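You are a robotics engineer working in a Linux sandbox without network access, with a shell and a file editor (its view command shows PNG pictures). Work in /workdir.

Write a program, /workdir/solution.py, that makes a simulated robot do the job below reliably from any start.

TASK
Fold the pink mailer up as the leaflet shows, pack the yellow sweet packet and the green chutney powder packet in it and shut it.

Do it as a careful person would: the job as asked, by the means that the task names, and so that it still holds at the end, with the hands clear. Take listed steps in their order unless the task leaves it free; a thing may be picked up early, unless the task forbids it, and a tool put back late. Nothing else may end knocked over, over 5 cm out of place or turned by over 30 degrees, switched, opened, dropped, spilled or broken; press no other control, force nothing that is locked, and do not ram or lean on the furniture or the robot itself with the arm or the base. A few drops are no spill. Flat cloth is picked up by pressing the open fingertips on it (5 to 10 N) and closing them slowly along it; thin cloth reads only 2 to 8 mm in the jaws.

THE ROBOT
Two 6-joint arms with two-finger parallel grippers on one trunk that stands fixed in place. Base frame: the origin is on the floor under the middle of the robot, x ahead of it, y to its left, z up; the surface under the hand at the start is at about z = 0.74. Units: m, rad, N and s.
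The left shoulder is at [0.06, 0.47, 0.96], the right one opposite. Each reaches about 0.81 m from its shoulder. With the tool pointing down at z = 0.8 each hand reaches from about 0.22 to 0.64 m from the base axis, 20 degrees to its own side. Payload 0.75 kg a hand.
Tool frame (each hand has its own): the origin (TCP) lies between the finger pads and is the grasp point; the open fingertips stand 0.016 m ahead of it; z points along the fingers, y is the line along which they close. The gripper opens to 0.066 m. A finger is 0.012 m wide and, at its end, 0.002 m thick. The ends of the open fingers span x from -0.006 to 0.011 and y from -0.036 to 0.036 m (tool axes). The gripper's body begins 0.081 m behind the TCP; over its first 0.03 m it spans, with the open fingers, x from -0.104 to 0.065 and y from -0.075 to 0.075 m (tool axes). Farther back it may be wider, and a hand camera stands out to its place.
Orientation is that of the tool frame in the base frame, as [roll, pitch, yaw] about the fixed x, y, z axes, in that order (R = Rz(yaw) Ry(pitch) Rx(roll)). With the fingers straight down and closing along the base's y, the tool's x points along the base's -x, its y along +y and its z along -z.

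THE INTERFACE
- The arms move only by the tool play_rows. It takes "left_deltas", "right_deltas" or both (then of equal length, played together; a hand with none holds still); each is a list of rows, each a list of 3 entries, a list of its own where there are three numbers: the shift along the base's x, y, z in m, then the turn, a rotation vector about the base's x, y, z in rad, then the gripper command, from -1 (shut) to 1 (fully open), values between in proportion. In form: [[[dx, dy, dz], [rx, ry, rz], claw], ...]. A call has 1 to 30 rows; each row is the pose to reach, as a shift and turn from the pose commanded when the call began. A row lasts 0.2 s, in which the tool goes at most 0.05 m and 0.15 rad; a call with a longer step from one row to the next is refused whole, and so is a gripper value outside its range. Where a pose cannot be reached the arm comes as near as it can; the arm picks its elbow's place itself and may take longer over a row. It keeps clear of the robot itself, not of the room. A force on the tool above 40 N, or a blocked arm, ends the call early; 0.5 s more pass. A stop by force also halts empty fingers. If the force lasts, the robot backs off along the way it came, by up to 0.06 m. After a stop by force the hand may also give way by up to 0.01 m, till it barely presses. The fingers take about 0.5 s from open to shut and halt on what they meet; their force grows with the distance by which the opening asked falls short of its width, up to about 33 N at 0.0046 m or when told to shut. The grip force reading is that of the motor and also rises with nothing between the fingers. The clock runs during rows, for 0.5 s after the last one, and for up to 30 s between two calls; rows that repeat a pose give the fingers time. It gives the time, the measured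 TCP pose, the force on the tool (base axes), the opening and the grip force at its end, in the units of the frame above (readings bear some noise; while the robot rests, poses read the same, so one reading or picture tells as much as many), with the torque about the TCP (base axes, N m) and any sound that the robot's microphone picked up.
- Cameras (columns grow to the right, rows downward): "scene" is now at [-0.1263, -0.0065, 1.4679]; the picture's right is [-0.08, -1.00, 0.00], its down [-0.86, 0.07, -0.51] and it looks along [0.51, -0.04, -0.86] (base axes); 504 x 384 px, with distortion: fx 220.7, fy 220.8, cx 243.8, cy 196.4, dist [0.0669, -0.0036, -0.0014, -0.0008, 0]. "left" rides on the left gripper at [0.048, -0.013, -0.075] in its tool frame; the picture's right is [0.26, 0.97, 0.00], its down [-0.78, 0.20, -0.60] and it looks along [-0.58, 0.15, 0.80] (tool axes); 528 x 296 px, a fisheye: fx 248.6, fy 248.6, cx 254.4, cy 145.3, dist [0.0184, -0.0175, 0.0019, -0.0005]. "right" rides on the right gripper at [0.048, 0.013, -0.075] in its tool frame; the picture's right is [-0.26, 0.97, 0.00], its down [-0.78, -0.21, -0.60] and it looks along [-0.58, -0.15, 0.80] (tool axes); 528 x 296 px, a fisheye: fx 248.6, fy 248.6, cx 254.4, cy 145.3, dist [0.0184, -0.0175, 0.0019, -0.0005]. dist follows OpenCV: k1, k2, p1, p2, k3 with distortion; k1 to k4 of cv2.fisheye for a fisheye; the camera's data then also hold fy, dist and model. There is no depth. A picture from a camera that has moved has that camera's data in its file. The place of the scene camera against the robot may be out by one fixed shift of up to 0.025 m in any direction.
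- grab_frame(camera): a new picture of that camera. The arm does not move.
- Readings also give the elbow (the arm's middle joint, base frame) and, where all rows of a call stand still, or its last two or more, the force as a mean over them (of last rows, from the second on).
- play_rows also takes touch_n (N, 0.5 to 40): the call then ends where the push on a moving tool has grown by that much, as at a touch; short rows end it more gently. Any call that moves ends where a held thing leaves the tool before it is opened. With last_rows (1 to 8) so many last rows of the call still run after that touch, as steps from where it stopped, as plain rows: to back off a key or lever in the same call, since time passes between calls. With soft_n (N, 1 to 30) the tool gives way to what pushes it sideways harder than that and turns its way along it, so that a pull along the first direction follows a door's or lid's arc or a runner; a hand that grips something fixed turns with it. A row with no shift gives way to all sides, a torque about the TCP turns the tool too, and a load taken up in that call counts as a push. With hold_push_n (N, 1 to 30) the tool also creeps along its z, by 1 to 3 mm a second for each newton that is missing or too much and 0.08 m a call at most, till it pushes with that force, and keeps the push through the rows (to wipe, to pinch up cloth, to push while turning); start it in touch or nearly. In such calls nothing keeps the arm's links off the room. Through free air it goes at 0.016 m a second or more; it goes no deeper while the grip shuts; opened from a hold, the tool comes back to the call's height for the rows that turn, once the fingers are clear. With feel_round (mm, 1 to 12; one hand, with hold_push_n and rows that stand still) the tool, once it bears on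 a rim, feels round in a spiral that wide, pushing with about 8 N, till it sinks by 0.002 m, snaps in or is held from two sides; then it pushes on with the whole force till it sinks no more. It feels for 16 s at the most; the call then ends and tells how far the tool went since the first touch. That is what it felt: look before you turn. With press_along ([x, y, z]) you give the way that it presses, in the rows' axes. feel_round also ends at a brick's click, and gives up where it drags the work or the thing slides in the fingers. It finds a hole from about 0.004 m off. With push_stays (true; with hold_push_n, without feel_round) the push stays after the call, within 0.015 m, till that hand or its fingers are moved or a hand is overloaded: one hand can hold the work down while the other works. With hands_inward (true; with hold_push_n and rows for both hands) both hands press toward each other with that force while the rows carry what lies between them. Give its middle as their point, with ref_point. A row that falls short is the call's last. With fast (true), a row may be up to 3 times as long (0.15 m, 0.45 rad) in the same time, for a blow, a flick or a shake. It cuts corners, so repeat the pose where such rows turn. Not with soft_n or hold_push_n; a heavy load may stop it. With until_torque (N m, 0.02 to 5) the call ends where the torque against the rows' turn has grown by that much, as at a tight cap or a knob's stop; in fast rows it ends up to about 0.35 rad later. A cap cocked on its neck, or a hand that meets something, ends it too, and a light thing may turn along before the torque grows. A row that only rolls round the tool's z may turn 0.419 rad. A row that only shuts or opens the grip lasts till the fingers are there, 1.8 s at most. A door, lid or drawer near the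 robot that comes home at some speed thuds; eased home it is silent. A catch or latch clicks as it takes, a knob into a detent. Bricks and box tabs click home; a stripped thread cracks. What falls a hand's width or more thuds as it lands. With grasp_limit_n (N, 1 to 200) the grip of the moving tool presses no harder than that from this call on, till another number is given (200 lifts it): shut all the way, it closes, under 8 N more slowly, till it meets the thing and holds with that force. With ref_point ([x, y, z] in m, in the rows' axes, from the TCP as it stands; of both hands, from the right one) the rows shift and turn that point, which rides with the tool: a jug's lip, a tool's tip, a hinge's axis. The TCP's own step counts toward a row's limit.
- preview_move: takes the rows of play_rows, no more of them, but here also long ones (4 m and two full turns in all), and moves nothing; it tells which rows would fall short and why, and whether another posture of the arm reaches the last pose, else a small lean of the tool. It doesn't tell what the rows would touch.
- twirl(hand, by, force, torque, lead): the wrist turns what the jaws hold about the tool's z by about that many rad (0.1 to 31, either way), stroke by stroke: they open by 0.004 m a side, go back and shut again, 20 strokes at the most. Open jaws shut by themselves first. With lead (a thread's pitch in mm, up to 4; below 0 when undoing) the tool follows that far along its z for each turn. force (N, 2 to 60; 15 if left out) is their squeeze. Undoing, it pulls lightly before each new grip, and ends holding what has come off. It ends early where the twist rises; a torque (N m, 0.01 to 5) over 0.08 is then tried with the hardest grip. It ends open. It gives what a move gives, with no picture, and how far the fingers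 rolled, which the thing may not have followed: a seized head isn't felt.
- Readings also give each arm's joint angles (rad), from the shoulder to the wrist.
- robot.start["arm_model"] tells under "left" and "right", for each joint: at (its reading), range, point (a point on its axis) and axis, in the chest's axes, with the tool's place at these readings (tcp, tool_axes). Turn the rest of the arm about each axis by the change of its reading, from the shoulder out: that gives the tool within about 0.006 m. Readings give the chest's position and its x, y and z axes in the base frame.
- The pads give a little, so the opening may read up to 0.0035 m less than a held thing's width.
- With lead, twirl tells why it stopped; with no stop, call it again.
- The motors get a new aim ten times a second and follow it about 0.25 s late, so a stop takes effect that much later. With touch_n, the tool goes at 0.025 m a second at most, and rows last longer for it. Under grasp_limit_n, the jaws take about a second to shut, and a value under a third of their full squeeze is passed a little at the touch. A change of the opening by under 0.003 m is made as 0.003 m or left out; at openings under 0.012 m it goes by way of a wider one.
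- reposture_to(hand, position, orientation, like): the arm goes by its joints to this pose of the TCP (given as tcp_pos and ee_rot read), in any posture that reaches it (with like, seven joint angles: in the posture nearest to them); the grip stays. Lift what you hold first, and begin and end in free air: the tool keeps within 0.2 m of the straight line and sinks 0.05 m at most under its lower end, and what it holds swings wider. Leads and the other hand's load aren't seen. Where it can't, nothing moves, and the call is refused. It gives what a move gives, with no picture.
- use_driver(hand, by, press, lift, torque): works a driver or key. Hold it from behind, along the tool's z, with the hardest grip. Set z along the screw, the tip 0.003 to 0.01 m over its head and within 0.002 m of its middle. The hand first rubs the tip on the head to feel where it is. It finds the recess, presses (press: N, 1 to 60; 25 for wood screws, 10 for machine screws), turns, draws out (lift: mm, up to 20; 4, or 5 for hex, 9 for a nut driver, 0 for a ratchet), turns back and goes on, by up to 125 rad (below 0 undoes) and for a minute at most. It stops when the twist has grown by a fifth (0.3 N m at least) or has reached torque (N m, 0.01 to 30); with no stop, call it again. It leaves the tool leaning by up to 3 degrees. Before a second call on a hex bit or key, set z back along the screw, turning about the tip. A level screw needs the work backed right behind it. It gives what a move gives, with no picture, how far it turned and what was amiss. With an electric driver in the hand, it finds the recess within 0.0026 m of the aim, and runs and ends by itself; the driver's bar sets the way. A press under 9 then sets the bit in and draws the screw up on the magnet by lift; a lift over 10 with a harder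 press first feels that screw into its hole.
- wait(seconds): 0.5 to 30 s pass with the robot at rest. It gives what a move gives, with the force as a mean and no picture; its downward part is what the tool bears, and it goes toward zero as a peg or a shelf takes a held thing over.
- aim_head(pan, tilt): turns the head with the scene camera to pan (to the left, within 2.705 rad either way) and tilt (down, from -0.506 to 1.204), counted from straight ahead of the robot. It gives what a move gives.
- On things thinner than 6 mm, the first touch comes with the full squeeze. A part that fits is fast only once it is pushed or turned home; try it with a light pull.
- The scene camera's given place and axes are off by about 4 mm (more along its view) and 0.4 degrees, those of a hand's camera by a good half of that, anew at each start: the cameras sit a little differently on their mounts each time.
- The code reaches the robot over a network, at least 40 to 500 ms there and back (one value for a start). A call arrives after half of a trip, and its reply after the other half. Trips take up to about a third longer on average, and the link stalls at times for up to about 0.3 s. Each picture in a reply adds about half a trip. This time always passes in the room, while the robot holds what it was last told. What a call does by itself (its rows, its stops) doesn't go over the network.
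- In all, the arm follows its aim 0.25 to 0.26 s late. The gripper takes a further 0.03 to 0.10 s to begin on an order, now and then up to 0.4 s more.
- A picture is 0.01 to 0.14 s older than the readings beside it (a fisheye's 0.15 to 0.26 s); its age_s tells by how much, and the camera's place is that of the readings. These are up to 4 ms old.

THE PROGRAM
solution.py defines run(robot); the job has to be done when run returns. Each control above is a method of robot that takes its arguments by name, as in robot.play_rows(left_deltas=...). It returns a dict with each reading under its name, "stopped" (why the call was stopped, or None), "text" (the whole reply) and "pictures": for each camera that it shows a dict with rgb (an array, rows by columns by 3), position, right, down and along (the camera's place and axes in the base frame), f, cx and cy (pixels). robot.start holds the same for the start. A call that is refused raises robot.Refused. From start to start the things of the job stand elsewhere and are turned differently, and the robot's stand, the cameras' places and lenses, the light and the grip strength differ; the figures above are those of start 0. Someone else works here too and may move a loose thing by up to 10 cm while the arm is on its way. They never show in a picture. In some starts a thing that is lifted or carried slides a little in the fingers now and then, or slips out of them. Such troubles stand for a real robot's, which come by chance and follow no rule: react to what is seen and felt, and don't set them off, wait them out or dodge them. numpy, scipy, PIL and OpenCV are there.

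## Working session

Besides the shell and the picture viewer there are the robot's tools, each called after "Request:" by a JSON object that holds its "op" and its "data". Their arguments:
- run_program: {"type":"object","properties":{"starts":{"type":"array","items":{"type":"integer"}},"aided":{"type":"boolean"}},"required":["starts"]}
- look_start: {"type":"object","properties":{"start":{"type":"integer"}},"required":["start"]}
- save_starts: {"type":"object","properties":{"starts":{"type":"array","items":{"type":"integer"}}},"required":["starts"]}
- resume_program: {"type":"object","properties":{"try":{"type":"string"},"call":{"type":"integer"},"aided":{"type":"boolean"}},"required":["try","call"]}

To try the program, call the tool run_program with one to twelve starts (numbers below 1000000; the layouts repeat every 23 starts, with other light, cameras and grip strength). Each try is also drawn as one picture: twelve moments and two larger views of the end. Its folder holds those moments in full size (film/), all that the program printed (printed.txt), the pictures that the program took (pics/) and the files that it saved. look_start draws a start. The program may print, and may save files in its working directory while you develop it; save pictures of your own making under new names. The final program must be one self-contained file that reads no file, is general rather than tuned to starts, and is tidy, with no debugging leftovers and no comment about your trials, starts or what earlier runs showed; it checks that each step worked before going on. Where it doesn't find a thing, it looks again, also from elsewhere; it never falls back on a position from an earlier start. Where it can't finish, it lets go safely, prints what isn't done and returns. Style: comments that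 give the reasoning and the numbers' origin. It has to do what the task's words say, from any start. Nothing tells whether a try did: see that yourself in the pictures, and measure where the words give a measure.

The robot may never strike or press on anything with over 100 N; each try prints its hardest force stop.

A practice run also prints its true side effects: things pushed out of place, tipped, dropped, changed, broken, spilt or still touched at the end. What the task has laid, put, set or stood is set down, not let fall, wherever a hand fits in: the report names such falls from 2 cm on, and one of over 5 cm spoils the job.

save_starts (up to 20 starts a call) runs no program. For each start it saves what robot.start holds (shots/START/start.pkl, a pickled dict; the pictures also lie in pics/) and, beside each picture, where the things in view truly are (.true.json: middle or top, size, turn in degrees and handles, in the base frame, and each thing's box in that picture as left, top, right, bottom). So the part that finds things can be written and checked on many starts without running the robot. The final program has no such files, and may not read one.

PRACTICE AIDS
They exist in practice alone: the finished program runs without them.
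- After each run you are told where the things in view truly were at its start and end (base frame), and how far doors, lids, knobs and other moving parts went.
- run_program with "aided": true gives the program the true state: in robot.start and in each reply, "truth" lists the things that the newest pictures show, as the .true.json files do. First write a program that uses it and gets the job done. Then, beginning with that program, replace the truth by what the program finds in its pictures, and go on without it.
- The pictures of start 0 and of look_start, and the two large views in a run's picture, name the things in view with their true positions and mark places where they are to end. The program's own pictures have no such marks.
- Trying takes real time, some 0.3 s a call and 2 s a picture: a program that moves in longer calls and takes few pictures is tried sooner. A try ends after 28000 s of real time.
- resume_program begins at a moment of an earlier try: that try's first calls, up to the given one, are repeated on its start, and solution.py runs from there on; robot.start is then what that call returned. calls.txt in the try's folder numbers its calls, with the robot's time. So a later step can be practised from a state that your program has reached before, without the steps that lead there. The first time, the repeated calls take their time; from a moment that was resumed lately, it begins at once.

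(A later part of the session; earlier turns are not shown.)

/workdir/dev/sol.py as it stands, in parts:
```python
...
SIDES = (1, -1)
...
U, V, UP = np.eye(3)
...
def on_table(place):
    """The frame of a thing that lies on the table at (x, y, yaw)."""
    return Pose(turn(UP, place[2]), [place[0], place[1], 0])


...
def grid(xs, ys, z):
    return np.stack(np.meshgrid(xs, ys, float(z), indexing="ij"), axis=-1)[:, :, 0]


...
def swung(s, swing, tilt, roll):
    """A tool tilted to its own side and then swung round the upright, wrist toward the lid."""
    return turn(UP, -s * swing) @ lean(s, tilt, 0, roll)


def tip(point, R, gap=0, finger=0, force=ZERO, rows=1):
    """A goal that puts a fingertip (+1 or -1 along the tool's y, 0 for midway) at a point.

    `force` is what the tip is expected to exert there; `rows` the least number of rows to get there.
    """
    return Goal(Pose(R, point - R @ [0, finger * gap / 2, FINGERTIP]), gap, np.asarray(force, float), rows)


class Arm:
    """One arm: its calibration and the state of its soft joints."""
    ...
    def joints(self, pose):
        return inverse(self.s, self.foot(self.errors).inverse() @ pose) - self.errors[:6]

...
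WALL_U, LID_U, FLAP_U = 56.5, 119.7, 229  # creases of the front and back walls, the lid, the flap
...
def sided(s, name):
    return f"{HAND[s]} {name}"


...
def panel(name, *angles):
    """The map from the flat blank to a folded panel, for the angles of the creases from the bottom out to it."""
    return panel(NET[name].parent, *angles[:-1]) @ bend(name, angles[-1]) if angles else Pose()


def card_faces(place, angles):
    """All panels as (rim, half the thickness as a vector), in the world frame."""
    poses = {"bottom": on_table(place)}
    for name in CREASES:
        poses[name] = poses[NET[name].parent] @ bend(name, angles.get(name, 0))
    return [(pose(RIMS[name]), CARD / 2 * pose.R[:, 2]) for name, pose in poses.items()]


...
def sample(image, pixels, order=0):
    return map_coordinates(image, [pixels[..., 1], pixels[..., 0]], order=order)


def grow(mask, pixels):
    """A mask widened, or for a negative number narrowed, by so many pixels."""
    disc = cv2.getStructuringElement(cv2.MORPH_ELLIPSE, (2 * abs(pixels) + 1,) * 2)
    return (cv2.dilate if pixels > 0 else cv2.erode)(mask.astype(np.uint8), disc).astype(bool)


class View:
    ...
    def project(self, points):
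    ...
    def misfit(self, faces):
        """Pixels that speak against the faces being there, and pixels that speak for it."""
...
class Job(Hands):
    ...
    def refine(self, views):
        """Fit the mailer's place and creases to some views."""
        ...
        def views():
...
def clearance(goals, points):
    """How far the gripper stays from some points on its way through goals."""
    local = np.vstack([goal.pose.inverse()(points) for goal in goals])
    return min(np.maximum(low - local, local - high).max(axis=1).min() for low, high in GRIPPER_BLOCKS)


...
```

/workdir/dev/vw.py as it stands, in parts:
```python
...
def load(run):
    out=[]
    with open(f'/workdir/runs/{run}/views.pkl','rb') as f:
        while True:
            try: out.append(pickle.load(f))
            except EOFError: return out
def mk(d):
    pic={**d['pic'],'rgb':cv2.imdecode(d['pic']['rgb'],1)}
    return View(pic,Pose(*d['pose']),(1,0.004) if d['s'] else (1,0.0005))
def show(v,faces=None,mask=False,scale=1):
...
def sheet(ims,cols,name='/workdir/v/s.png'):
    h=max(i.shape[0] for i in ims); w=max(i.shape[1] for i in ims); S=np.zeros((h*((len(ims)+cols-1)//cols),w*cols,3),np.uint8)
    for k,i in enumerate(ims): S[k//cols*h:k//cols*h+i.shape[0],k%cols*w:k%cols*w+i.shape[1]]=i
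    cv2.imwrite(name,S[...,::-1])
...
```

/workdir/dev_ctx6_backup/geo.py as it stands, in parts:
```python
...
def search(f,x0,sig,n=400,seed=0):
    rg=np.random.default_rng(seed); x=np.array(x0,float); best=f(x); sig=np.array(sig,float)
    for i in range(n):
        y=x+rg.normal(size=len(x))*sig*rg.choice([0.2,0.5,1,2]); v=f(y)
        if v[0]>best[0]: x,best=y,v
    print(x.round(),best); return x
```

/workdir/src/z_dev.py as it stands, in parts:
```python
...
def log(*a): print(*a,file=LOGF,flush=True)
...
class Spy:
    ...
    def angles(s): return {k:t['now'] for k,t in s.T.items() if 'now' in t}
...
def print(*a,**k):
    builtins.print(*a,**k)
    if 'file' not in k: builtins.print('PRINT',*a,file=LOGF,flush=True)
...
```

```bash
cd /workdir && for s in 47 54 59 61; do echo "=== $s"; awk '/^== 12/{f=1} /^== 13/{f=0} f' runs/066_start$s/log.txt | awk '/roll_sides:9/{g=1} g' | cut -c1-170 | grep -v "settle\|LOOK\|inspect"; done
```

```text
=== 47
319 roll_sides:9 L(5,91,52) e(1,-1,-0) F6 g49 R(4,-93,50) e(0,-1,-2) F9 g48 lbe=90 row=90 rwt=66 riw=22 lwt=40 low=90 liw=49 M=(395,2,0)
320 roll_sides:10 L(7,84,48) e(3,2,1) F6 g28 R(7,-84,49) e(3,-2,1) F8 g28 lbe=89 rwt=99 riw=25 lwt=81 low=87 liw=53 M=(398,2,1)
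321 wait 8 rfe=92 lfe=89
322 roll_sides:13 L(7,80,17) e(3,3,2) F4 g33 R(7,-81,15) e(3,-4,0) F4 g32 riw=60 lwt=98 low=89 liw=63 fw=91 bw=87 lfe=90 M=(398,1,1)
323 roll_sides:14 L(6,77,17) e(2,-3,5) F4 g26 R(7,-78,16) e(3,2,4) F6 g27 rfe=91 rwt=98 riw=62 lwt=97 liw=64 M=(397,2,1)
324 roll_sides:15 L(5,86,19) e(1,-2,5) F4 g9 R(5,-86,18) e(1,2,4) F3 g9 rfe=90 lbe=90 rwt=71 riw=109 lwt=70 low=90 liw=110 M=(396,3,1)
325 latch:4 L(6,86,19) e(2,-2,5) F5 g9 M=(396,3,0)
  >> heard: click, click
326 latch:5 L(5,86,5) e(1,-2,-1) F12 g9 lwt=81 liw=99
327 latch:6 L(5,88,9) e(1,1,2) F1 g17 rwt=73 riw=107 liw=98 bw=88 tilt=1
328 latch:4 R(5,-87,18) e(1,0,4) F2 g9 M=(396,2,0)
  >> heard: click, click
329 latch:5 R(6,-87,7) e(2,0,1) F13 g9 rwt=81 riw=99 lwt=82 bw=89 M=(397,2,0)
330 latch:6 R(6,-87,8) e(2,0,1) F4 g18 riw=98 M=(398,3,-0)
331 roll_sides:26 L(5,85,72) e(1,0,1) F2 g0 R(3,-85,70) e(-1,-1,-1) F2 g0 
332 roll_sides:29 L(4,84,68) e(0,-1,2) F21 g0 lwt=90 liw=90
333 roll_sides:29 L(4,84,68) e(0,-1,2) F20 g0 R(4,-84,69) e(0,0,3) F22 g0 rwt=93 riw=88
334 roll_sides:30 L(-30,130,132) e(0,0,2) F3 g0 R(-29,-130,130) e(1,0,0) F4 g0 rwt=92 lwt=89 M=(397,2,-0)
=== 54
325 roll_sides:9 L(5,92,52) e(1,0,-1) F5 g48 R(3,-94,49) e(-1,-3,-3) F9 g48 riw=6 rwt=78 rbe=90 row=90 liw=40 lwt=51 low=89 lbe=89 lw=12 M=(398,3,2)
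326 roll_sides:10 L(9,85,48) e(5,3,1) F7 g29 R(7,-84,51) e(3,-2,3) F11 g28 riw=15 rwt=98 rbe=89 row=89 liw=47 lwt=79 low=86
327 wait 8 rfe=92 liw=48 lwt=80 lfe=89
328 roll_sides:13 L(7,81,16) e(3,4,1) F3 g32 R(6,-81,15) e(2,-4,0) F3 g32 riw=63 rbe=90 rfe=90 liw=63 lwt=98 low=89 lfe=90
329 roll_sides:14 L(6,78,16) e(2,-2,4) F6 g26 R(4,-78,16) e(0,2,4) F5 g27 rbe=89 M=(397,2,2)
330 roll_sides:15 L(6,86,17) e(2,-1,3) F5 g8 R(4,-86,16) e(0,1,2) F4 g8 riw=109 rwt=71 rbe=90 row=90 liw=110 lwt=71 low=90 lbe=90 M=(397,3,2)
331 latch:4 L(6,86,17) e(2,-2,3) F5 g9 M=(397,2,2)
  >> heard: click, click
332 latch:5 L(4,86,5) e(0,-1,-1) F10 g9 rwt=72 liw=100 lwt=80 M=(396,2,2)
333 latch:6 L(5,88,9) e(1,0,2) F2 g18 riw=107 rwt=74 liw=98 lwt=81 bw=88 M=(397,2,1) tilt=1
334 latch:4 R(3,-87,16) e(-1,0,2) F3 g9 
  >> heard: click, click
335 latch:5 R(3,-88,6) e(-1,0,-0) F17 g9 riw=100 rwt=80 bw=89 M=(398,1,1)
336 latch:6 R(4,-89,6) e(0,-2,-1) F2 g18 riw=99 rwt=81
337 roll_sides:26 L(4,85,71) e(0,0,0) F1 g0 R(4,-84,72) e(0,1,1) F0 g0 M=(399,1,1)
338 roll_sides:29 L(5,85,69) e(1,0,3) F19 g0 liw=97 lwt=82
339 roll_sides:29 L(5,85,69) e(1,0,3) F20 g0 R(2,-84,67) e(-2,1,1) F18 g0 riw=89 rwt=91
340 roll_sides:30 L(-30,130,131) e(0,0,1) F2 g0 R(-29,-131,131) e(1,-1,1) F4 g0 riw=88 lwt=83 M=(398,-1,1)
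=== 59
315 roll_sides:9 L(2,94,50) e(-2,2,-3) F9 g50 R(4,-93,51) e(0,-2,-2) F6 g48 lbe=90 rwt=73 riw=18 row=90 low=90 lwt=72 liw=15 lw=9 M=(396,-3,1)
316 roll_sides:10 L(9,85,50) e(5,2,3) F10 g28 R(8,-86,50) e(4,-3,3) F9 g29 rwt=99 riw=24 lwt=99 liw=20 M=(400,-3,-0)
317 wait 8 rfe=91 M=(401,-3,-0)
318 roll_sides:13 L(6,80,17) e(2,2,2) F4 g32 R(6,-80,17) e(2,-2,2) F4 g33 riw=60 liw=60 rfe=90 M=(400,-3,-0)
  >> stopped in row 2 (left hand): the held thing left the tool; the commanded pose is now the measured one
321 roll_sides:14 L(6,79,18) e(2,-1,6) F9 g24 R(6,-78,17) e(2,2,5) F9 g27 lbe=89 rwt=98 riw=62 low=89 lwt=96 liw=65
322 roll_sides:15 L(6,86,19) e(2,-1,5) F4 g9 R(7,-86,19) e(3,1,5) F3 g8 lbe=90 rwt=71 riw=109 low=90 lwt=72 liw=108 bw=87 M=(401,-2,0)
323 latch:4 L(6,86,19) e(2,-1,5) F3 g9 
  >> heard: click, click
324 latch:5 L(5,86,6) e(1,-1,-0) F12 g10 lwt=81 liw=99 M=(401,-3,-0)
325 latch:6 L(6,88,8) e(2,1,1) F2 g18 rwt=72 riw=108 lwt=82 liw=98 bw=88 tilt=1
326 latch:4 R(7,-87,19) e(3,0,5) F2 g9 rwt=73
  >> heard: click, click
327 latch:5 R(6,-88,7) e(2,0,1) F16 g10 rwt=81 riw=99 bw=89 M=(401,-4,-0)
328 latch:6 R(6,-88,8) e(2,0,1) F4 g18 riw=98 M=(402,-2,-1)
329 roll_sides:26 L(4,84,71) e(0,-1,0) F1 g0 R(5,-85,73) e(1,0,2) F1 g0 rw=1
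330 roll_sides:29 L(-6,96,43) e(-10,11,-23) F1 g0 lwt=89 liw=91 M=(398,21,-3)
331 roll_sides:29 L(-6,96,43) e(-10,11,-23) F1 g0 R(-5,-98,45) e(-9,-13,-21) F2 g0 
332 roll_sides:30 L(-29,129,132) e(1,-1,2) F4 g0 R(-29,-130,132) e(1,0,2) F3 g0 M=(398,22,-4)
=== 61
307 roll_sides:9 L(4,92,51) e(0,0,-2) F7 g48 R(3,-94,49) e(-1,-2,-3) F8 g49 lwt=55 low=90 lbe=90 liw=38 riw=8 rwt=75 row=90 lw=11 rbe=90
308 roll_sides:10 L(8,85,48) e(4,3,0) F7 g28 R(7,-84,50) e(3,-1,3) F10 g28 lwt=81 low=86 lbe=89 liw=47 riw=14 rwt=99 M=(392,1,1)
309 wait 8 lwt=82 lfe=89 rfe=91
310 roll_sides:13 L(7,81,15) e(3,4,0) F4 g32 R(6,-79,16) e(2,-2,1) F4 g32 lwt=98 low=89 liw=63 riw=60 lfe=90 bw=87 rfe=90 M=(392,0,1)
  >> stopped in row 2 (left hand): the held thing left the tool; the commanded pose is now the measured one
  >> stopped (left hand): the held thing left the tool; the commanded pose is now the measured one
315 roll_sides:14 L(6,80,16) e(2,0,4) F8 g23 R(6,-77,16) e(2,3,4) F5 g27 lwt=90 liw=74 riw=62 rwt=98 M=(391,0,1)
316 roll_sides:15 L(6,87,16) e(2,-1,2) F4 g9 R(5,-85,18) e(1,2,4) F4 g9 lwt=71 low=90 lbe=90 liw=109 riw=110 rwt=71
317 latch:4 L(5,87,16) e(1,-1,2) F2 g9 riw=109
  >> heard: click, click
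318 latch:5 L(4,87,5) e(0,-1,-1) F12 g10 lwt=80 liw=100
319 latch:6 L(5,88,8) e(1,1,1) F2 g18 lwt=81 liw=99 riw=107 rwt=73 bw=88 M=(392,0,1) tilt=1
320 latch:4 R(5,-86,18) e(1,1,4) F3 g9 
  >> heard: click, click
321 latch:5 R(4,-87,5) e(0,1,-1) F12 g9 riw=100 rwt=80 bw=89 M=(392,-1,1)
322 latch:6 R(5,-88,7) e(1,-1,0) F2 g18 riw=99 M=(393,-1,0)
323 roll_sides:26 L(3,86,71) e(-1,1,-0) F3 g0 R(4,-84,72) e(0,0,1) F2 g0 
324 roll_sides:29 L(3,85,69) e(-1,0,3) F21 g0 lwt=85 liw=95
325 roll_sides:29 L(3,84,69) e(-1,0,3) F21 g0 R(4,-84,68) e(0,1,2) F20 g0 liw=94 riw=86 rwt=94
326 roll_sides:30 L(-29,129,132) e(1,-1,2) F4 g0 R(-29,-130,131) e(1,0,1) F4 g0 rwt=93
```

```bash
cd /workdir && cat > dev/at.py <<'EOF'
"""usage: at.py 'glob' 'regex' keys...  -> true values at each log line that matches"""
import sys,glob,re
for f in sorted(glob.glob(f'/workdir/runs/{sys.argv[1]}/log.txt')):
    T={}; o=[]
    for l in open(f):
        for k,v in re.findall(r'(?<= )(\w+)=(\S+)',l): T[k]=v
        if re.search(sys.argv[2],l): o.append('/'.join(T.get(k,'0') for k in sys.argv[3:]))
    if o: print(f.split('/')[-2].replace('_start','.'),'  '.join(o[:12]))
EOF
python3 dev/at.py '0[56][5-9]*' 'crease_sides:(4|8|9|12) |roll_sides:(9|10) ' lwt liw rwt riw
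```

```text
057.10 8/31/10/14  62/48/67/21  36/25/40/13
057.11 9/36/20/8  64/55/73/14  36/29/42/6  58/38/68/6  78/51/99/6
057.5 8/40/16/15  61/58/70/21  35/31/40/11  61/39/77/13  78/56/99/22
059.0 16/8/18/8  72/13/72/12  42/7/42/6  77/7/76/8  100/14/99/14
059.10 10/34/13/17  60/46/64/28  34/25/38/13  58/29/65/13  97/38/99/19
059.14 9/38/14/10  60/52/67/16  34/28/40/8  59/37/73/9  79/48/99/13
059.19 8/35/18/6  60/54/70/10  34/30/41/4  63/38/72/4  79/52/98/4
059.2 8/36/14/13  62/57/71/18  35/31/41/10  61/42/75/10  83/49/98/15
059.9 13/2/23/5  8/1/73/10  8/1/44/3  9/1/60/5  8/1/76/24  8/1/44/11  9/1/61/14  8/1/77/43  8/1/44/26  8/1/58/32  8/1/62/55  8/1/44/29
066.47 5/35/10/20  41/61/63/31  23/34/37/14  40/49/66/22  81/53/99/25
066.49 7/40/22/9  45/59/67/22  26/33/40/10  51/46/67/17  69/57/98/21
066.50 8/36/14/13  44/56/68/21  26/31/41/9  46/42/72/11  83/48/99/18
066.52 7/33/16/15  56/50/65/24  33/26/39/11  61/34/67/17  88/42/99/20
066.54 8/34/18/7  52/52/71/16  30/28/42/4  51/40/78/6  79/47/98/15
066.58 8/42/20/7  46/64/67/18  27/36/41/8  49/50/76/11  68/65/99/18  79/100/83/97  81/98/83/96  80/99/85/94  80/99/86/93  80/99/87/93  81/99/87/92  80/99/88/93
066.59 18/18/17/21  67/27/66/30  40/12/39/14  72/15/73/18  99/20/99/24
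066.61 8/34/17/9  54/52/67/18  32/27/40/6  55/38/75/8  81/47/99/14
066.63 7/33/17/15  53/52/66/24  31/27/39/10  56/36/74/14  86/46/98/19
066.64 20/11/19/12  69/21/69/20  42/8/42/8  74/10/73/11  99/17/99/14
```

```bash
cd /workdir && for s in 58 64; do echo "=== $s"; awk '/^== 9/{f=1} /^== 12/{f=0} f' runs/066_start$s/log.txt | cut -c1-150 | grep -v "settle\|LOOK\|inspect\|hold\|raise_side:8\|scoop:8"; done
```

```text
=== 58
== 9 raise the right side @267 t=620
273 scoop:10 L(-4,23,4) e(0,0,2) F21 g0 R(-1,-197,8) e(-1,-3,3) F16 g66 
274 scoop:16 L(-4,23,4) e(0,0,2) F28 g0 R(1,-198,6) e(1,-1,2) F12 g46 
275 scoop:19 L(-4,23,4) e(-1,0,2) F23 g0 R(-5,-159,58) e(-5,7,-1) F3 g45 row=25 rwt=14 riw=12
276 scoop:22 L(-4,23,4) e(-1,0,2) F22 g0 R(2,-176,57) e(2,0,-1) F4 g45 row=22 rwt=9 riw=7
277 raise_side:12 L(-4,23,4) e(0,0,2) F23 g0 R(1,-208,32) e(1,-2,-2) F3 g66 row=8 rwt=2 riw=2
278 raise_side:14 L(-4,23,4) e(0,0,2) F22 g0 R(-1,-176,34) e(-1,0,-1) F3 g66 
279 raise_side:15 L(-4,23,4) e(0,0,2) F24 g0 R(0,-53,124) e(0,-2,-3) F6 g66 row=90 rwt=22 rbe=92 riw=13
280 wait 10 rwt=23
281 raise_side:18 L(-4,23,4) e(-1,0,2) F23 g0 R(2,-192,136) e(2,0,-2) F4 g66 row=51 rwt=10 rbe=87 riw=2
282 raise_side:19 L(-38,139,150) e(2,-1,-0) F3 g0 
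== 10 raise the left side @287 t=677
293 scoop:10 L(-1,194,10) e(-1,0,4) F19 g66 R(-3,-22,2) e(1,0,0) F19 g0 
294 scoop:16 L(0,195,9) e(0,1,2) F5 g52 R(-3,-22,2) e(1,-1,0) F26 g0 
295 scoop:19 L(0,157,67) e(0,-6,7) F10 g52 R(-3,-22,2) e(1,-1,0) F23 g0 lwt=7 liw=61
296 scoop:22 L(0,173,59) e(0,0,0) F4 g52 R(-3,-22,2) e(1,0,0) F19 g0 lwt=0 liw=29
297 raise_side:12 L(1,207,33) e(1,1,-1) F2 g66 R(-3,-22,2) e(1,0,0) F21 g0 
298 raise_side:14 L(0,176,34) e(0,0,-1) F3 g66 R(-3,-22,2) e(1,0,0) F20 g0 
299 raise_side:15 L(-1,50,128) e(-1,-1,1) F4 g66 R(-3,-22,2) e(1,0,0) F21 g0 lwt=10 liw=54 low=80
300 wait 10 
301 raise_side:18 L(0,191,137) e(0,-1,-1) F3 g66 R(-3,-22,2) e(1,0,0) F21 g0 lwt=1 liw=30
302 raise_side:19 R(-37,-140,151) e(3,0,1) F5 g0 low=44 M=(392,1,2)
== 11 crease the sides @307 t=734
308 crease_sides:5 L(3,240,104) e(-1,0,-1) F1 g49 R(6,-241,104) e(2,0,-0) F2 g48 
309 crease_sides:6 L(4,175,40) e(0,0,-1) F3 g49 R(4,-176,40) e(0,0,-1) F4 g48 
310 crease_sides:8 L(3,96,63) e(-1,-1,0) F6 g49 R(3,-97,62) e(-1,0,-1) F7 g48 row=90 rwt=20 rbe=91 riw=7 lwt=8 liw=42 low=90 M=(393,2,2)
311 crease_sides:9 L(4,89,48) e(0,0,-1) F7 g50 R(4,-88,51) e(0,1,2) F12 g48 row=91 rwt=67 rbe=99 riw=18 lwt=46 liw=64 lbe=94 rfe=97 lfe=94
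312 wait 8 rwt=72 rbe=102 lwt=49 lfe=93
313 crease_sides:11 L(3,158,46) e(-1,1,-0) F2 g49 R(5,-158,46) e(1,0,-0) F2 g48 row=51 rwt=41 rbe=87 riw=8 lwt=27 liw=36 low=50 lbe=91 rfe=93 lfe=91
314 crease_sides:12 L(4,241,104) e(0,0,-1) F3 g49 R(6,-242,103) e(2,-1,-1) F3 g48 
=== 64
== 9 raise the right side @263 t=599
269 scoop:10 L(-4,27,2) e(0,4,0) F21 g0 R(-1,-193,8) e(-1,0,3) F11 g66 
270 scoop:16 L(-3,27,2) e(0,4,-0) F27 g0 R(-1,-194,7) e(-1,-1,2) F18 g54 
271 scoop:19 L(-4,27,2) e(0,4,0) F25 g0 R(-4,-157,61) e(-4,5,1) F5 g53 rwt=23 row=15 riw=19 M=(390,3,0)
272 scoop:22 L(-4,27,2) e(0,4,0) F22 g0 R(0,-172,59) e(0,0,-0) F5 g53 rwt=16 riw=13
273 raise_side:12 L(-4,27,2) e(0,4,0) F24 g0 R(0,-209,33) e(0,-3,-1) F3 g66 rwt=8 row=1 riw=6
274 raise_side:14 L(-4,27,2) e(0,4,0) F22 g0 R(1,-177,35) e(1,0,-0) F3 g66 
275 raise_side:15 L(-4,27,2) e(0,4,0) F21 g0 R(0,-51,126) e(0,0,-1) F6 g66 rbe=91 rwt=21 row=90 riw=15
276 wait 10 
277 raise_side:18 L(-4,27,2) e(0,4,0) F22 g0 R(0,-191,138) e(0,1,0) F4 g66 rbe=85 rwt=9 riw=7
278 raise_side:19 L(-38,140,150) e(2,0,0) F3 g0 row=50 M=(391,3,0)
== 10 raise the left side @283 t=657
289 scoop:10 L(-1,195,8) e(-1,2,3) F11 g66 R(-6,-22,2) e(-1,0,-0) F19 g0 
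290 scoop:16 L(0,195,7) e(0,0,2) F9 g50 R(-5,-22,2) e(-1,0,0) F22 g0 
291 scoop:19 L(-3,159,60) e(-3,-5,0) F3 g50 R(-6,-22,2) e(-1,0,0) F24 g0 liw=18 lwt=24 low=15
292 scoop:22 L(0,175,58) e(0,1,-1) F4 g50 R(-6,-22,2) e(-1,0,0) F21 g0 liw=12 lwt=17
293 raise_side:12 L(2,208,32) e(2,2,-2) F2 g66 R(-6,-22,2) e(-1,0,0) F22 g0 liw=5 lwt=8 low=1
294 raise_side:14 L(2,178,34) e(2,1,-1) F2 g66 R(-6,-22,2) e(-1,0,0) F21 g0 
295 raise_side:15 L(-1,53,125) e(-1,2,-2) F6 g66 R(-6,-22,2) e(-1,0,0) F22 g0 liw=14 lwt=21 low=90 lbe=91
296 wait 10 
297 raise_side:18 L(0,192,137) e(0,0,-1) F4 g66 R(-6,-22,2) e(-1,0,0) F21 g0 liw=6 lwt=9 lbe=87
298 raise_side:19 R(-39,-142,150) e(1,-2,0) F4 g0 low=50 M=(390,2,0)
== 11 crease the sides @303 t=714
304 crease_sides:5 L(4,241,104) e(0,0,-1) F1 g49 R(4,-241,105) e(0,0,1) F2 g49 
305 crease_sides:6 L(4,175,41) e(0,-1,-1) F3 g49 R(3,-175,40) e(-1,0,-1) F3 g49 
306 crease_sides:8 L(3,97,60) e(-1,0,-3) F7 g49 R(3,-98,62) e(-1,-1,-1) F6 g49 liw=11 lwt=20 rbe=91 low=90 lbe=91 rwt=19 row=90 riw=12 M=(391,2,0)
307 crease_sides:9 L(4,88,50) e(0,0,1) F11 g48 R(4,-88,50) e(0,1,1) F8 g48 liw=21 lwt=69 rbe=99 low=91 lbe=99 lfe=95 rwt=69 row=91 riw=20 rfe=98 M=(39
308 wait 8 liw=18 lwt=74 rbe=101 low=90 lbe=101 rwt=74 row=90 riw=18 rfe=93
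309 crease_sides:11 L(5,157,46) e(1,0,0) F2 g47 R(4,-157,47) e(0,1,1) F3 g47 liw=8 lwt=42 rbe=85 low=51 lbe=87 lfe=91 rwt=42 row=51 riw=8
310 crease_sides:12 L(3,241,105) e(-1,0,0) F3 g47 R(4,-239,105) e(0,2,0) F3 g47 
```

```bash
cd /workdir && awk '/^== 7/{f=1} f' runs/066_start62/log.txt | cut -c1-190 | grep -v "settle\|inspect\|hold\|withdraw\|step_aside" | head -32; awk '/^== 5/{f=1} /^== 7/{f=0} f' runs/066_start62/log.txt | grep LOOK | tail -3 | cut -c1-200;  python3 dev/at.py '0[56][5-9]*' '== 7|fold_ear:(1[2-7]) ' lfe | cut -c1-42 | paste - - - 
```

```text
== 7 fold the left ears @178 t=320
179 fold_ears:4 L(-89,175,89) e(1,0,-1) F2 g0 R(-20,-26,94) e(0,-1,-1) F3 g0 
182 LOOK (383.6,0.5,2.7) err(-0.3,-1.8,-0.3) bw94 l-0 f3 lw12 rw0 lbe-22 rbe-30 fw80 rfe-29 lfe-27 mis 503/5080 0.2s 
183 fold_ear:13 L(-100,150,19) e(-1,3,-3) F2 g0 R(-13,-20,3) e(0,-1,1) F20 g0 
184 fold_ear:14 L(-103,121,19) e(-4,5,-3) F15 g0 R(-12,-20,3) e(0,-1,1) F20 g0 lfe=-34 fw=80
185 fold_ear:15 L(-37,95,23) e(-14,3,-6) F13 g0 R(-9,-25,3) e(4,-6,1) F24 g0 lfe=46 fw=93 bw=91 M=(390,-4,1)
186 fold_ear:17 L(-53,51,23) e(-15,-6,-4) F3 g0 R(-2,-33,3) e(11,-14,1) F27 g0 lfe=16 fw=91 bw=90 M=(400,-14,-3)
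187 wait 11 M=(400,-13,-3)
188 fold_ear:19 L(-38,143,25) e(2,0,-2) F4 g0 R(-1,-32,3) e(11,-13,1) F26 g0 lfe=17 M=(401,-13,-4)
189 fold_ear:20 L(-1,170,59) e(-1,0,-1) F3 g0 R(-1,-32,3) e(11,-13,1) F24 g0 
190 fold_ears:12 L(37,75,40) e(-1,-1,-0) F4 g0 R(-1,-32,3) e(11,-13,1) F25 g0 
191 fold_ears:13 L(66,83,40) e(7,7,0) F4 g0 R(-1,-32,3) e(11,-13,1) F24 g0 
192 fold_ears:14 L(-1,171,59) e(-1,1,-1) F2 g0 R(-2,-32,3) e(11,-13,1) F24 g0 
193 fold_ear:13 L(101,151,24) e(-1,3,2) F5 g0 R(-2,-32,3) e(11,-13,1) F25 g0 
194 fold_ear:14 L(101,118,22) e(-1,0,0) F4 g0 R(-2,-32,3) e(11,-13,1) F25 g0 
195 fold_ear:15 L(18,85,33) e(-5,-6,3) F4 g0 R(-2,-32,3) e(11,-13,1) F25 g0 lfe=15 fw=90
196 fold_ear:17 L(57,66,32) e(17,11,5) F7 g0 R(-2,-32,3) e(11,-13,1) F24 g0 lfe=46 fw=91
197 wait 11 
198 fold_ear:19 L(42,143,28) e(1,0,1) F3 g0 R(-2,-32,3) e(11,-13,1) F23 g0 lfe=20 fw=86
199 fold_ear:20 L(2,171,59) e(2,1,-1) F4 g0 R(-2,-32,3) e(11,-13,1) F25 g0 
200 fold_ears:26 R(-32,-59,111) e(3,1,1) F4 g0 M=(399,-8,-4)
205 LOOK (399.5,-8.4,-4.5) err(0.6,-0.7,-0.1) bw90 l-0 f1 lw12 rw0 lbe-24 rbe-29 fw86 rfe-28 lfe91/20 mis 11/24287 25/22890 392/6448 3.0s 
PRINT Trying to fold the left ears: an ear has not stayed in.
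216 LOOK (399.1,-8.5,-4.5) err(0.3,-0.8,-0.1) bw90 l-0 f1 lw12 rw0 lbe-24 rbe-28 fw86 rfe-28 lfe93/20 mis 4/20650 35/24071 384/6453 1.7s 
217 drag:11 L(394,131,32) e(-1,-2,2) F2 g0 R(371,-143,33) e(-2,4,3) F0 g0 
218 LOOK (398.2,-9.6,-4.5) err(-0.6,-1.9,-0.1) bw91 l-0 f-0 lw9/12 rw-5/0 lbe-23 rbe-31/-28 fw85 rfe-28 lfe93/20 mis 360/5978 0.2s 
219 drag:14 L(394,132,14) e(-1,0,0) F2 g0 R(370,-145,16) e(-2,3,2) F1 g0 
220 drag:15 L(396,130,6) e(2,-1,4) F19 g0 R(370,-145,6) e(-2,3,4) F18 g0 M=(400,-9,-4)
221 drag:18 L(378,139,6) e(3,-1,4) F8 g0 R(375,-140,6) e(0,0,4) F22 g0 M=(397,-3,-1)
222 drag:21 L(378,139,48) e(0,0,2) F3 g0 R(377,-139,45) e(2,1,-1) F2 g0 
227 LOOK (396.4,-2.9,-1.4) err(-0.4,-0.3,-0.4) bw89 l-0 f1 lw12 rw0 lbe-24 rbe-29 fw86 rfe-28 lfe95/20 mis 5/21906 40/24416 421/6547 1.7s 
228 fold_ears:4 L(-90,174,90) e(0,-1,0) F2 g0 R(-21,-26,96) e(-1,-1,1) F3 g0 bw=89
155 LOOK (387.0,1.7,1.2) err(-0.8,-0.6,-0.0) bw36 l-0 f1 lw16 rw1 lbe-0 rbe-0 fw90 rfe-29 lfe-28 mis 8/22161 6/23830 281/7319 1.5s 
159 LOOK (386.8,1.3,1.2) err(-1.1,-1.0,-0.1) bw35 l-1 f2 lw11/15 rw1 lbe3/0 rbe1 fw91 rfe-28 lfe-28 mis 280/7176 0.2s 
178 LOOK (384.6,1.6,2.6) err(0.8,-0.7,-0.4) bw93 l0 f1 lw12 rw1 lbe-23 rbe-28 fw78 rfe-28 lfe-28 mis 3/20203 4/23510 521/6408 1.6s 
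055.10 -31	055.2 -20  93  93  92  92  92  92  92  92	055.7 -29  90  90  90  90  90  90  90  90
055.9 -32  90  90  90  90  90  90  90  90	057.10 -29  -29  83  152  91  91  91  91  	057.11 -29  -29  82  152  90  90  90  90  
057.19 -29  -29  84  152  90  90  90	057.5 -32  -32  86  151  90  90  90  90  9	057.9 -32  -32  84  151  90  90  90
058.19 0  -29  84  152  90  90  90  90  90	059.0 -24  -24  -28  81  154  92  92  92  	059.10 -29  -29  -35  88  153  91  91  91 
059.14 -26  -26  -36  77  152  90  90  90 	059.19 -32  -32  -38  87  152  90  90  90 	059.2 -25  -25  -33  76  153  91  91  91  
059.9 -30  -30  -33  83  152  90  90  90  	066.47 -29  -29  -38  75  151  90  90  90 	066.49 -31  -31  -41  87  152  90  90  90 
066.50 -26  -26  -38  77  152  91  91  91 	066.52 -27  -27  -32  78  152  91  91  91 	066.54 -24  -24  -26  79  154  92  92  92 
066.58 -25  -25  -33  88  153  91  91  91 	066.59 -28  -28  -42  77  151  90  90  90 	066.61 -28  -28  -33  78  152  90  90  90 
066.62 -28  -28  -34  46  16  17  17  15  	066.63 -27  -27  -31  85  153  91  91  91 	066.64 -28  -28  -34  78  152  91  91  91 
```

```bash
cd /workdir && for d in runs/057_start{10,11,5} runs/059* runs/066*; do awk -v d=${d#runs/} '/^== 7/{f=1} /^== 9/{f=0} f&&/LOOK/{for(i=1;i<=NF;i++) if($i~/^fw[0-9]/) fw=$i; pl=$3} f&&/fold_ear:14 /&&/[LR]\(-[0-9][0-9]+,-?1[0-9][0-9]/{a=$0; getline b; s=(a~/L\(-[0-9][0-9]+,1[0-9][0-9]/)?3:7; split(a,A," "); split(b,B," "); o=""; for(i=11;i<=14;i++) if(A[i]~/fe=|fw=/) o=o" "A[i]; p=""; for(i=11;i<=15;i++) if(B[i]~/fe=|fw=/) p=p" "B[i]; printf "%s %s %s %s%s %s%s |%s %s%s\n",d,pl,fw,A[s],A[s+1],A[s+2],o,B[s+1],B[s+2],p}' $d/log.txt; done | sed 's/_start/./' | grep " L("
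```

```text
059.0 (381.9,0.4,0.6) fw80 L(-100,121,21)e(-4,3,-2) F15 |e(-2,-2,-0) F4
059.10 (385.9,57.4,1.4) fw79 L(-105,117,20)e(-5,1,-1) F8 |e(-3,-1,-0) F4
059.14 (391.3,-7.9,3.3) fw81/78 L(-105,118,21)e(-6,3,-1) F14 |e(-2,-2,-0) F5
059.19 (395.6,-2.5,2.4) fw78 L(-107,116,18)e(-4,3,-2) F8 |e(-1,-1,-1) F5
059.2 (384.5,2.4,0.9) fw77 L(-104,118,21)e(-6,1,0) F13 |e(-4,-1,-0) F4
059.9 (387.2,2.8,1.1) fw77 L(-104,117,19)e(-3,1,-1) F6 |e(-3,-1,1) F5
066.47 (386.4,3.3,1.5) fw80 L(-106,117,21)e(-7,1,-1) F13 fw=81 lfe=-38 |e(-3,0,-0) F4 fw=92 lfe=75
066.49 (385.9,1.0,1.8) fw80 L(-107,115,21)e(-4,1,-1) F9 lfe=-41 fw=86 |e(-2,-2,1) F3 lfe=87 fw=92
066.50 (383.1,1.8,0.7) fw85/78 L(-105,118,23)e(-8,2,-1) F14 lfe=-38 fw=81 |e(-2,-1,-1) F5 lfe=77 fw=92
066.52 (385.2,1.1,1.3) fw82/78 L(-103,121,21)e(-5,5,-1) F14 lfe=-32 fw=79 |e(-3,0,-1) F3 lfe=78 fw=92
066.54 (389.7,3.0,1.7) fw77 L(-99,122,20)e(-2,4,-1) F15 lfe=-26 |e(-1,-2,-0) F4 lfe=79 fw=92
066.58 (387.5,0.4,2.3) fw79 L(-103,119,20)e(-5,2,-2) F10 lfe=-33 fw=82 |e(-2,-2,0) F4 lfe=88 fw=91
066.59 (384.4,0.9,3.0) fw90/78 L(-108,116,25)e(-10,1,-2) F15 lfe=-42 fw=82 |e(-4,-1,-0) F5 lfe=77 fw=89
066.61 (384.2,0.9,1.6) fw80 L(-104,119,21)e(-4,3,-1) F12 lfe=-33 fw=80 |e(-3,-1,-0) F4 lfe=78 fw=92
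066.62 (383.6,0.5,2.7) fw80 L(-103,121,19)e(-4,5,-3) F15 lfe=-34 fw=80 |e(-14,3,-6) F13 lfe=46 fw=93
066.63 (382.8,-1.0,0.9) fw80 L(-102,119,20)e(-3,3,-2) F13 lfe=-31 fw=79 |e(-2,-1,0) F5 lfe=85 fw=92
066.64 (381.7,2.7,0.3) fw82/78 L(-104,119,23)e(-5,3,-0) F10 lfe=-34 fw=80 |e(-1,0,1) F4 lfe=78 fw=87
```

```bash
cd /workdir && awk '/^== 7/{f=1} f' runs/057_start19/log.txt | cut -c1-170 | head -9; grep -l "fold_ear:8 L(-102,154,12)" runs/*/log.txt; grep -B8 "fold_ear:8 L(-102,154,12)" runs/*/log.txt -h | cut -c1-150; ls runs/057_start19; grep -l "meet the robot" runs/*/log.txt
```

```text
== 7 fold the left ears @185 t=340
186 fold_ears:4 R(-20,-25,95) e(0,0,-0) F4 g0 L(-91,175,89) e(-1,0,-1) F2 g0 
187 hold:2 R(-15,-20,15) e(-1,0,1) F4 g0 
188 hold:3 R(-15,-19,2) e(-1,1,-0) F21 g0 fw=79
189 LOOK (385.6,-1.2,1.0) err(-0.9,-1.3,0.1) bw93 l-0 f4/0 lw14 rw-4/0 lbe-22 rbe-30 fw83/79 rfe-32 lfe-29 mis 273/3766 0.1s 
190 fold_ear:12 L(-101,147,22) e(-2,1,-0) F3 g0 
191 fold_ear:13 L(-24,91,26) e(-3,-1,-0) F4 g0 bw=92 fw=85 lfe=84 M=(389,-3,0)
192 fold_ear:16 L(-37,56,25) e(-1,-1,1) F4 g0 fw=78 lfe=152
193 wait 11 
runs/055_start10/log.txt
182 inspect:3 L(-9,215,151) e(1,0,1) F5 g66 R(-8,-213,152) e(2,2,2) F2 g66 
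186 LOOK (380.6,56.3,3.1) err(0.8,-0.5,-0.1) bw93 l0 f1 lw12 rw0 lbe-22 rbe-26 fw80 rfe-32 lfe-32 mis 5/20133 0/23427 559/7548 0.2s 
== 7 fold the left ears @186 t=349
187 fold_ears:3 R(-20,-26,96) e(0,-1,1) F6 g0 L(-90,175,89) e(0,0,-1) F2 g0 
188 hold:2 R(-15,-21,16) e(-1,-1,2) F5 g0 
189 hold:3 R(-15,-21,3) e(-1,-1,1) F21 g0 
190 LOOK (380.0,56.0,3.1) err(0.2,-0.8,-0.1) bw93 l-1 f2 lw11 rw0 lbe-22 rbe-31/-26 fw80 rfe-32 lfe-31 mis 549/5844 0.2s 
  >> left hand out of reach, approached as far as the arm can: row 5 (row 5: the arm would meet the robot's body; short by 0.004 m and 0.0 rad)
191 fold_ear:8 L(-102,154,12) e(-11,41,-4) F2 g0 
calls.txt
ck.pkl
film
film.png
log.txt
pics
printed.txt
solution.py
views.pkl
runs/055_start10/log.txt
runs/055_start11/log.txt
runs/063_start2/log.txt
```

```bash
cd /workdir && for r in 055_start10 057_start19; do awk '/^def ear_tool/{f=1} /^def fold_ears/{f=0} f' runs/$r/solution.py | head -22; done; awk '/^def fold_ear\(/{f=1} /^def fold_ears/{f=0} f' runs/055_start10/solution.py | head -12; grep -h -B3 -A1 "meet the robot" runs/063_start2/log.txt | cut -c1-200
```

```text
def ear_tool(s, end, angle):
    return swung(s, -max(angle, 0) / 6, 54, 8) if end == "back" else swung(s, -7, 57, 81)


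def fold_ear(job, s, end):
    """Sweep an ear inward with the shut fingertips and overbend it."""
    def on_ear(angle, push=0, off=0, radius=38):
        wall = job.angles[f"{end} wall"]
        face = panel(sided(s, f"{end} ear"), wall if angle < 100 else min(wall, 86), angle)
        u = (WALL_U + 20) * (1 if end == "back" else -1)
        return touch(face, u, s * (EAR_V + radius), ear_tool(s, end, angle), push, off)

    job.move({s: [on_ear(0, off=20, radius=85), on_ear(-22, off=12, radius=75), on_ear(-28, off=12)]}, rest=0)
    job.move({s: [on_ear(angle, 0.5 + angle / 120) for angle in (-15, 10, 30, 50, 70, 90)]}, step=12)
    job.move({s: [on_ear(angle, 1.8) for angle in (105, 120, 135, 148)]}, step=8)
    job.wait(SETTING_TIME)
    job.move({s: [*[on_ear(angle) for angle in (120, 100, 80, 70)], on_ear(70, off=40)]}, step=15, rest=0)
    job.move({s: [tip([0, s * 170, 60], ear_tool(s, "back", 0))]}, rest=0)
    job.angles[sided(s, f"{end} ear")] = 88


def ear_tool(s, end, angle):
    """The tool swings a little as it goes, to keep its body off the platform and off the lid."""
    if end == "back":
        return swung(s, np.interp(angle, (-30, 150), (5, -25)), 54, 8)
    return swung(s, np.interp(angle, (-30, 60), (8, -7)), 57, 81)


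def fold_ear(job, s, end):
    """Get the shut fingertips behind an ear, which the wall's folding has bent back, sweep it in and overbend it."""
    name, wall, outward = sided(s, f"{end} ear"), job.angle(f"{end} wall"), U if end == "back" else -U

    def on_ear(angle, push=0, off=0):
        face = panel(name, wall if angle < 100 else min(wall, 86), angle)
        return touch(face, (WALL_U + 20) * outward[0], s * (EAR_V + 38), ear_tool(s, end, angle), push, off)

    start = min(job.angle(name), 20)
    edge = panel(name, wall, start)((WALL_U + 24) * outward + s * 138 * V)
    R = ear_tool(s, end, start)
    behind = edge + (13 + 4 * abs(R[0, 0])) * outward  # the fingers are wider than they are thick
    job.move({s: [tip(behind + s * 30 * V + 15 * UP, R), tip(behind + s * 15 * V, R)]})
    job.move({s: [tip(behind - s * 9 * V, R), on_ear(start, off=4),
                  *[on_ear(angle, 0.5 + angle / 120) for angle in np.linspace(start + 15, 90, 6)]]}, step=10)
def fold_ear(job, s, end):
    """Sweep an ear inward with the shut fingertips and overbend it."""
    def on_ear(angle, push=0, off=0, radius=38):
        wall = job.angles[f"{end} wall"]
        face = panel(sided(s, f"{end} ear"), wall if angle < 100 else min(wall, 86), angle)
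        u = (WALL_U + 20) * (1 if end == "back" else -1)
        return touch(face, u, s * (EAR_V + radius), ear_tool(s, end, angle), push, off)

    job.move({s: [on_ear(0, off=20, radius=85), on_ear(-22, off=12, radius=75), on_ear(-28, off=12)]}, rest=0)
    job.move({s: [on_ear(angle, 0.5 + angle / 120) for angle in (-15, 10, 30, 50, 70, 90)]}, step=12)
    job.move({s: [on_ear(angle, 1.8) for angle in (105, 120, 135, 148)]}, step=8)
    job.wait(SETTING_TIME)
398 pick:17 L(364,22,4) e(-1,1,-1) F3 g66 liw=88 M=(382,-133,9)
399 pick:18 L(364,22,1) e(-1,1,-3) F2 g52 Y=(363,23,18,11,0)
400 fetch:11 L(363,21,37) e(-1,0,-3) F3 g52 Y=(363,22,18,47,0)
  >> left hand out of reach, approached as far as the arm can: row 12 (row 12: the arm would meet the robot's body; short by 0.008 m and 0.0 rad)
  >> left hand out of reach, approached as far as the arm can: row 4 (row 4: joint 2 at its end (1 is at the shoulder); short by 0.008 m and 0.0 rad)
```

```bash
cd /workdir && cat > /tmp/t.py <<'EOF'
import sys; sys.path.insert(0,'/workdir/dev')
from sol import *
P=np.vstack([grid(range(120,181,20),range(-500,501,5),z).reshape(-1,3) for z in(60,70,80,93)])
def cl(place,g): return round(clearance([g._replace(pose=on_table(place)@g.pose)],P))
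print('055.10',cl((380,56,3.1),tip([-102,150,20],swung(1,-7,57,81))))
for sw,tilt,roll in((8,57,81),(8,57,90),(4,57,81),(0,45,81),(0,40,90),(4,48,90),(0,35,90)):
  for b in(14,21):
    o=[]
    for place in((390,0,0),(383,0,2.7),(379,0,4.5)):
        s=1; R=swung(1,sw,tilt,roll); edge=panel('left front ear',78,-32)([-WALL_U-25,138,0]); be=edge-b*U
        o.append(min(cl(place,tip(p,R)) for p in(be+30*V+15*UP,be+15*V,be-16*V)))
    a=Arm(1); print(sw,tilt,roll,b,o,np.round(a.joints(on_table((390,0,0))@tip(be,R).pose),2))
EOF
python3 /tmp/t.py; cat > /tmp/t2.py <<'EOF'
import sys; sys.path.insert(0,'/workdir/dev')
from vw import *
D=[d for d in load('066_start62') if d['n'] in(203,204,205)]
E=[d for d in load('066_start62') if d['n']>205][0]
ims=[show(mk(d),card_faces(E['place'],E['angles']),scale=1) for d in D]
ims[2]=cv2.resize(ims[2][100:248,110:374],None,fx=2,fy=2)
v=mk(D[0]); ims.append(show(v,card_faces(*D[0]['true'][:2]),mask=True))
sheet(ims,2)
for a in(0,20,45,60,91): print(a,[mk(d).misfit(card_faces(E['place'],E['angles']|{'left front ear':a})) for d in D])
EOF
python3 /tmp/t2.py
```

```text
055.10 -6
8 57 81 14 [38, 21, 10] [ 0.57  0.63  2.26  1.83  0.91 -2.69]
8 57 81 21 [32, 15, 5] [ 0.58  0.62  2.28  1.85  0.91 -2.71]
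8 57 90 14 [37, 23, 13] [ 0.57  0.63  2.26  1.83  0.91 -2.85]
8 57 90 21 [30, 17, 7] [ 0.58  0.62  2.28  1.85  0.91 -2.87]
4 57 81 14 [33, 16, 5] [ 0.59  0.62  2.3   1.95  0.9  -2.74]
4 57 81 21 [26, 10, -1] [ 0.6   0.61  2.32  1.97  0.9  -2.76]
0 45 81 14 [26, 10, 1] [ 0.69  0.5   2.31  1.91  0.62 -2.53]
0 45 81 21 [20, 4, -4] [ 0.71  0.49  2.33  1.94  0.62 -2.55]
0 40 90 14 [32, 13, 3] [ 0.73  0.46  2.28  1.77  0.51 -2.51]
0 40 90 21 [25, 7, -3] [ 0.74  0.46  2.3   1.81  0.51 -2.54]
4 48 90 14 [34, 19, 8] [ 0.65  0.53  2.29  1.84  0.7  -2.72]
4 48 90 21 [27, 12, 1] [ 0.66  0.52  2.31  1.87  0.7  -2.74]
0 35 90 14 [32, 14, 4] [ 0.76  0.44  2.25  1.56  0.43 -2.27]
0 35 90 21 [25, 7, -2] [ 0.78  0.43  2.26  1.6   0.42 -2.29]
0 [(np.int64(20), np.int64(24279)), (np.int64(47), np.int64(22755)), (np.int64(385), np.int64(6462))]
20 [(np.int64(20), np.int64(24279)), (np.int64(11), np.int64(22858)), (np.int64(385), np.int64(6462))]
45 [(np.int64(20), np.int64(24279)), (np.int64(51), np.int64(22857)), (np.int64(385), np.int64(6462))]
60 [(np.int64(20), np.int64(24277)), (np.int64(59), np.int64(22855)), (np.int64(385), np.int64(6462))]
91 [(np.int64(20), np.int64(24273)), (np.int64(35), np.int64(22837)), (np.int64(385), np.int64(6462))]
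```

View /workdir/v/s.png

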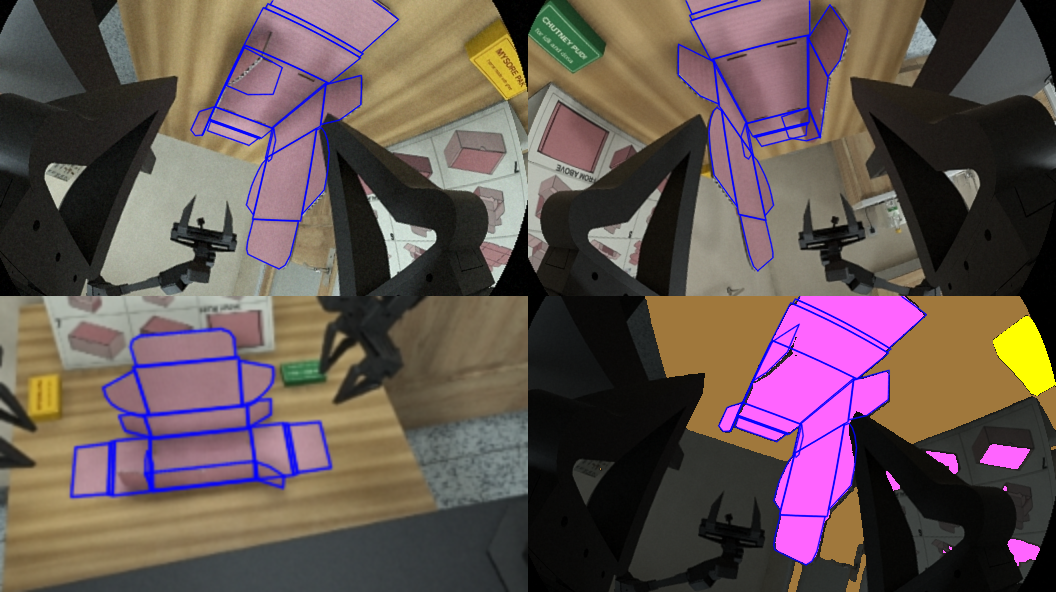

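```bash
cd /workdir && cat > /tmp/t.py <<'EOF'
import sys,glob,os; sys.path.insert(0,'/workdir/dev')
from vw import *
from multiprocessing import Pool
A=np.arange(-36,121,2)
def ear_scores(v,place,angles,s,end):
    name=sided(s,f'{end} ear'); sign=1 if end=='back' else -1
    edge=np.vstack([np.linspace([117.5,97,1.3],[116.5,112,1.3],6),np.linspace([115,114.6,1.3],[102,138,1.3],10)])*[sign,s,1]
    out=[]
    for a in A:
        best=0
        for dw in(-2,0,2):
            px=v.project(on_table(place)(panel(name,angles[f'{end} wall']+dw,a)(edge)))
            best=max(best,sample(v.lines,px,1).mean())
        out.append(best)
    return np.array(out)
def one(run):
    out=[]; D=load(run)
    for k,d in enumerate(D[:-3]):
        if not d.get('true') or d['step'] not in(6,7,8) or d['s']==0: continue
        nx=[e for e in D[k:k+5] if e['n']>d['n']+2]
        if not nx: continue
        if d['s']==1:
            vs=[mk(e) for e in D[k:k+3]]; J=object.__new__(Job); J.place,J.angles=d['place'],dict(d['angles']); J.refine(vs)
            for v,s in zip(vs,SIDES):
                m=v.masks['pink']; v.lines=cv2.GaussianBlur((grow(grow(m,4),-4)&~m).astype(np.float32),(0,0),1)
                for end in('front','back'):
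                    sc=ear_scores(v,J.place,J.angles,s,end); out.append((run,d['step'],s,end,round(d['true'][1].get(sided(s,end+' ear'),-99)),A[sc.argmax()],round(sc.max(),2),round(sc[A>66].max(),2),round(sc[A<56].max(),2)))
    return out
runs=[f.split('/')[1] for f in sorted(glob.glob('runs/0[56][69]*/views.pkl'))]
with Pool(8) as P: R=sum(P.map(one,runs),[])
for end in('front','back'):
  for s in SIDES:
    X=[r for r in R if r[3]==end and r[2]==s and r[4]>60]; print(end,s,'in',len(X),'found',np.percentile([r[5] for r in X],[0,10,50,90,100]),'hi',np.percentile([r[7] for r in X],[0,10,50]),'lo',np.percentile([r[8] for r in X],[50,90,100]))
    X=[r for r in R if r[3]==end and r[2]==s and r[4]<60]; print(end,s,'out',len(X),'hi',np.percentile([r[7] for r in X],[50,90,100]))
print([r for r in R if 0<r[4]<60])
EOF
python3 /tmp/t.py
```

```text
front 1 in 32 found [-36.  -36.  -14.   95.8 120. ] hi [0. 0. 0.] lo [0.   0.   0.02]
front 1 out 25 hi [0. 0. 0.]
front -1 in 16 found [-36. -36. -36.  46. 100.] hi [0. 0. 0.] lo [0.   0.   0.01]
front -1 out 41 hi [0. 0. 0.]
back 1 in 32 found [-36.  -36.    5.   86.8  94. ] hi [0. 0. 0.] lo [0. 0. 0.]
back 1 out 25 hi [0.    0.046 0.08 ]
back -1 in 16 found [-36.  56.  69.  92.  94.] hi [0. 0. 0.] lo [0. 0. 0.]
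back -1 out 41 hi [0.   0.03 0.1 ]
[('066_start62', 7, 1, 'front', 20, np.int64(20), np.float32(0.77), np.float32(0.0), np.float32(0.77)), ('066_start62', 7, 1, 'front', 20, np.int64(22), np.float64(0.68), np.float64(0.0), np.float64(0.68)), ('066_start62', 7, 1, 'front', 20, np.int64(22), np.float64(0.81), np.float64(0.0), np.float64(0.81))]
```

```bash
cd /workdir && cat > /tmp/t2.py <<'EOF'
import sys; sys.path.insert(0,'/workdir/dev')
from vw import *
ims=[]
for r in('066_start62','066_start47','066_start58'):
    d=[d for d in load(r) if d['step']==7 and d['s']==1][0]
    ims.append(cv2.resize(show(mk(d))[0:170,170:370],None,fx=2,fy=2,interpolation=cv2.INTER_CUBIC))
for r in('066_start62','066_start47','066_start58'):
    d=[d for d in load(r) if d['step']==7 and d['s']==0][1]; v=mk(d); c=v.project(on_table(d['place'])([0,30,30])).astype(int)
    ims.append(cv2.resize(show(v)[c[1]-35:c[1]+35,c[0]-50:c[0]+50],None,fx=4,fy=4,interpolation=cv2.INTER_CUBIC))
sheet(ims,3)
EOF
python3 /tmp/t2.py
```

```text
(no output)
```

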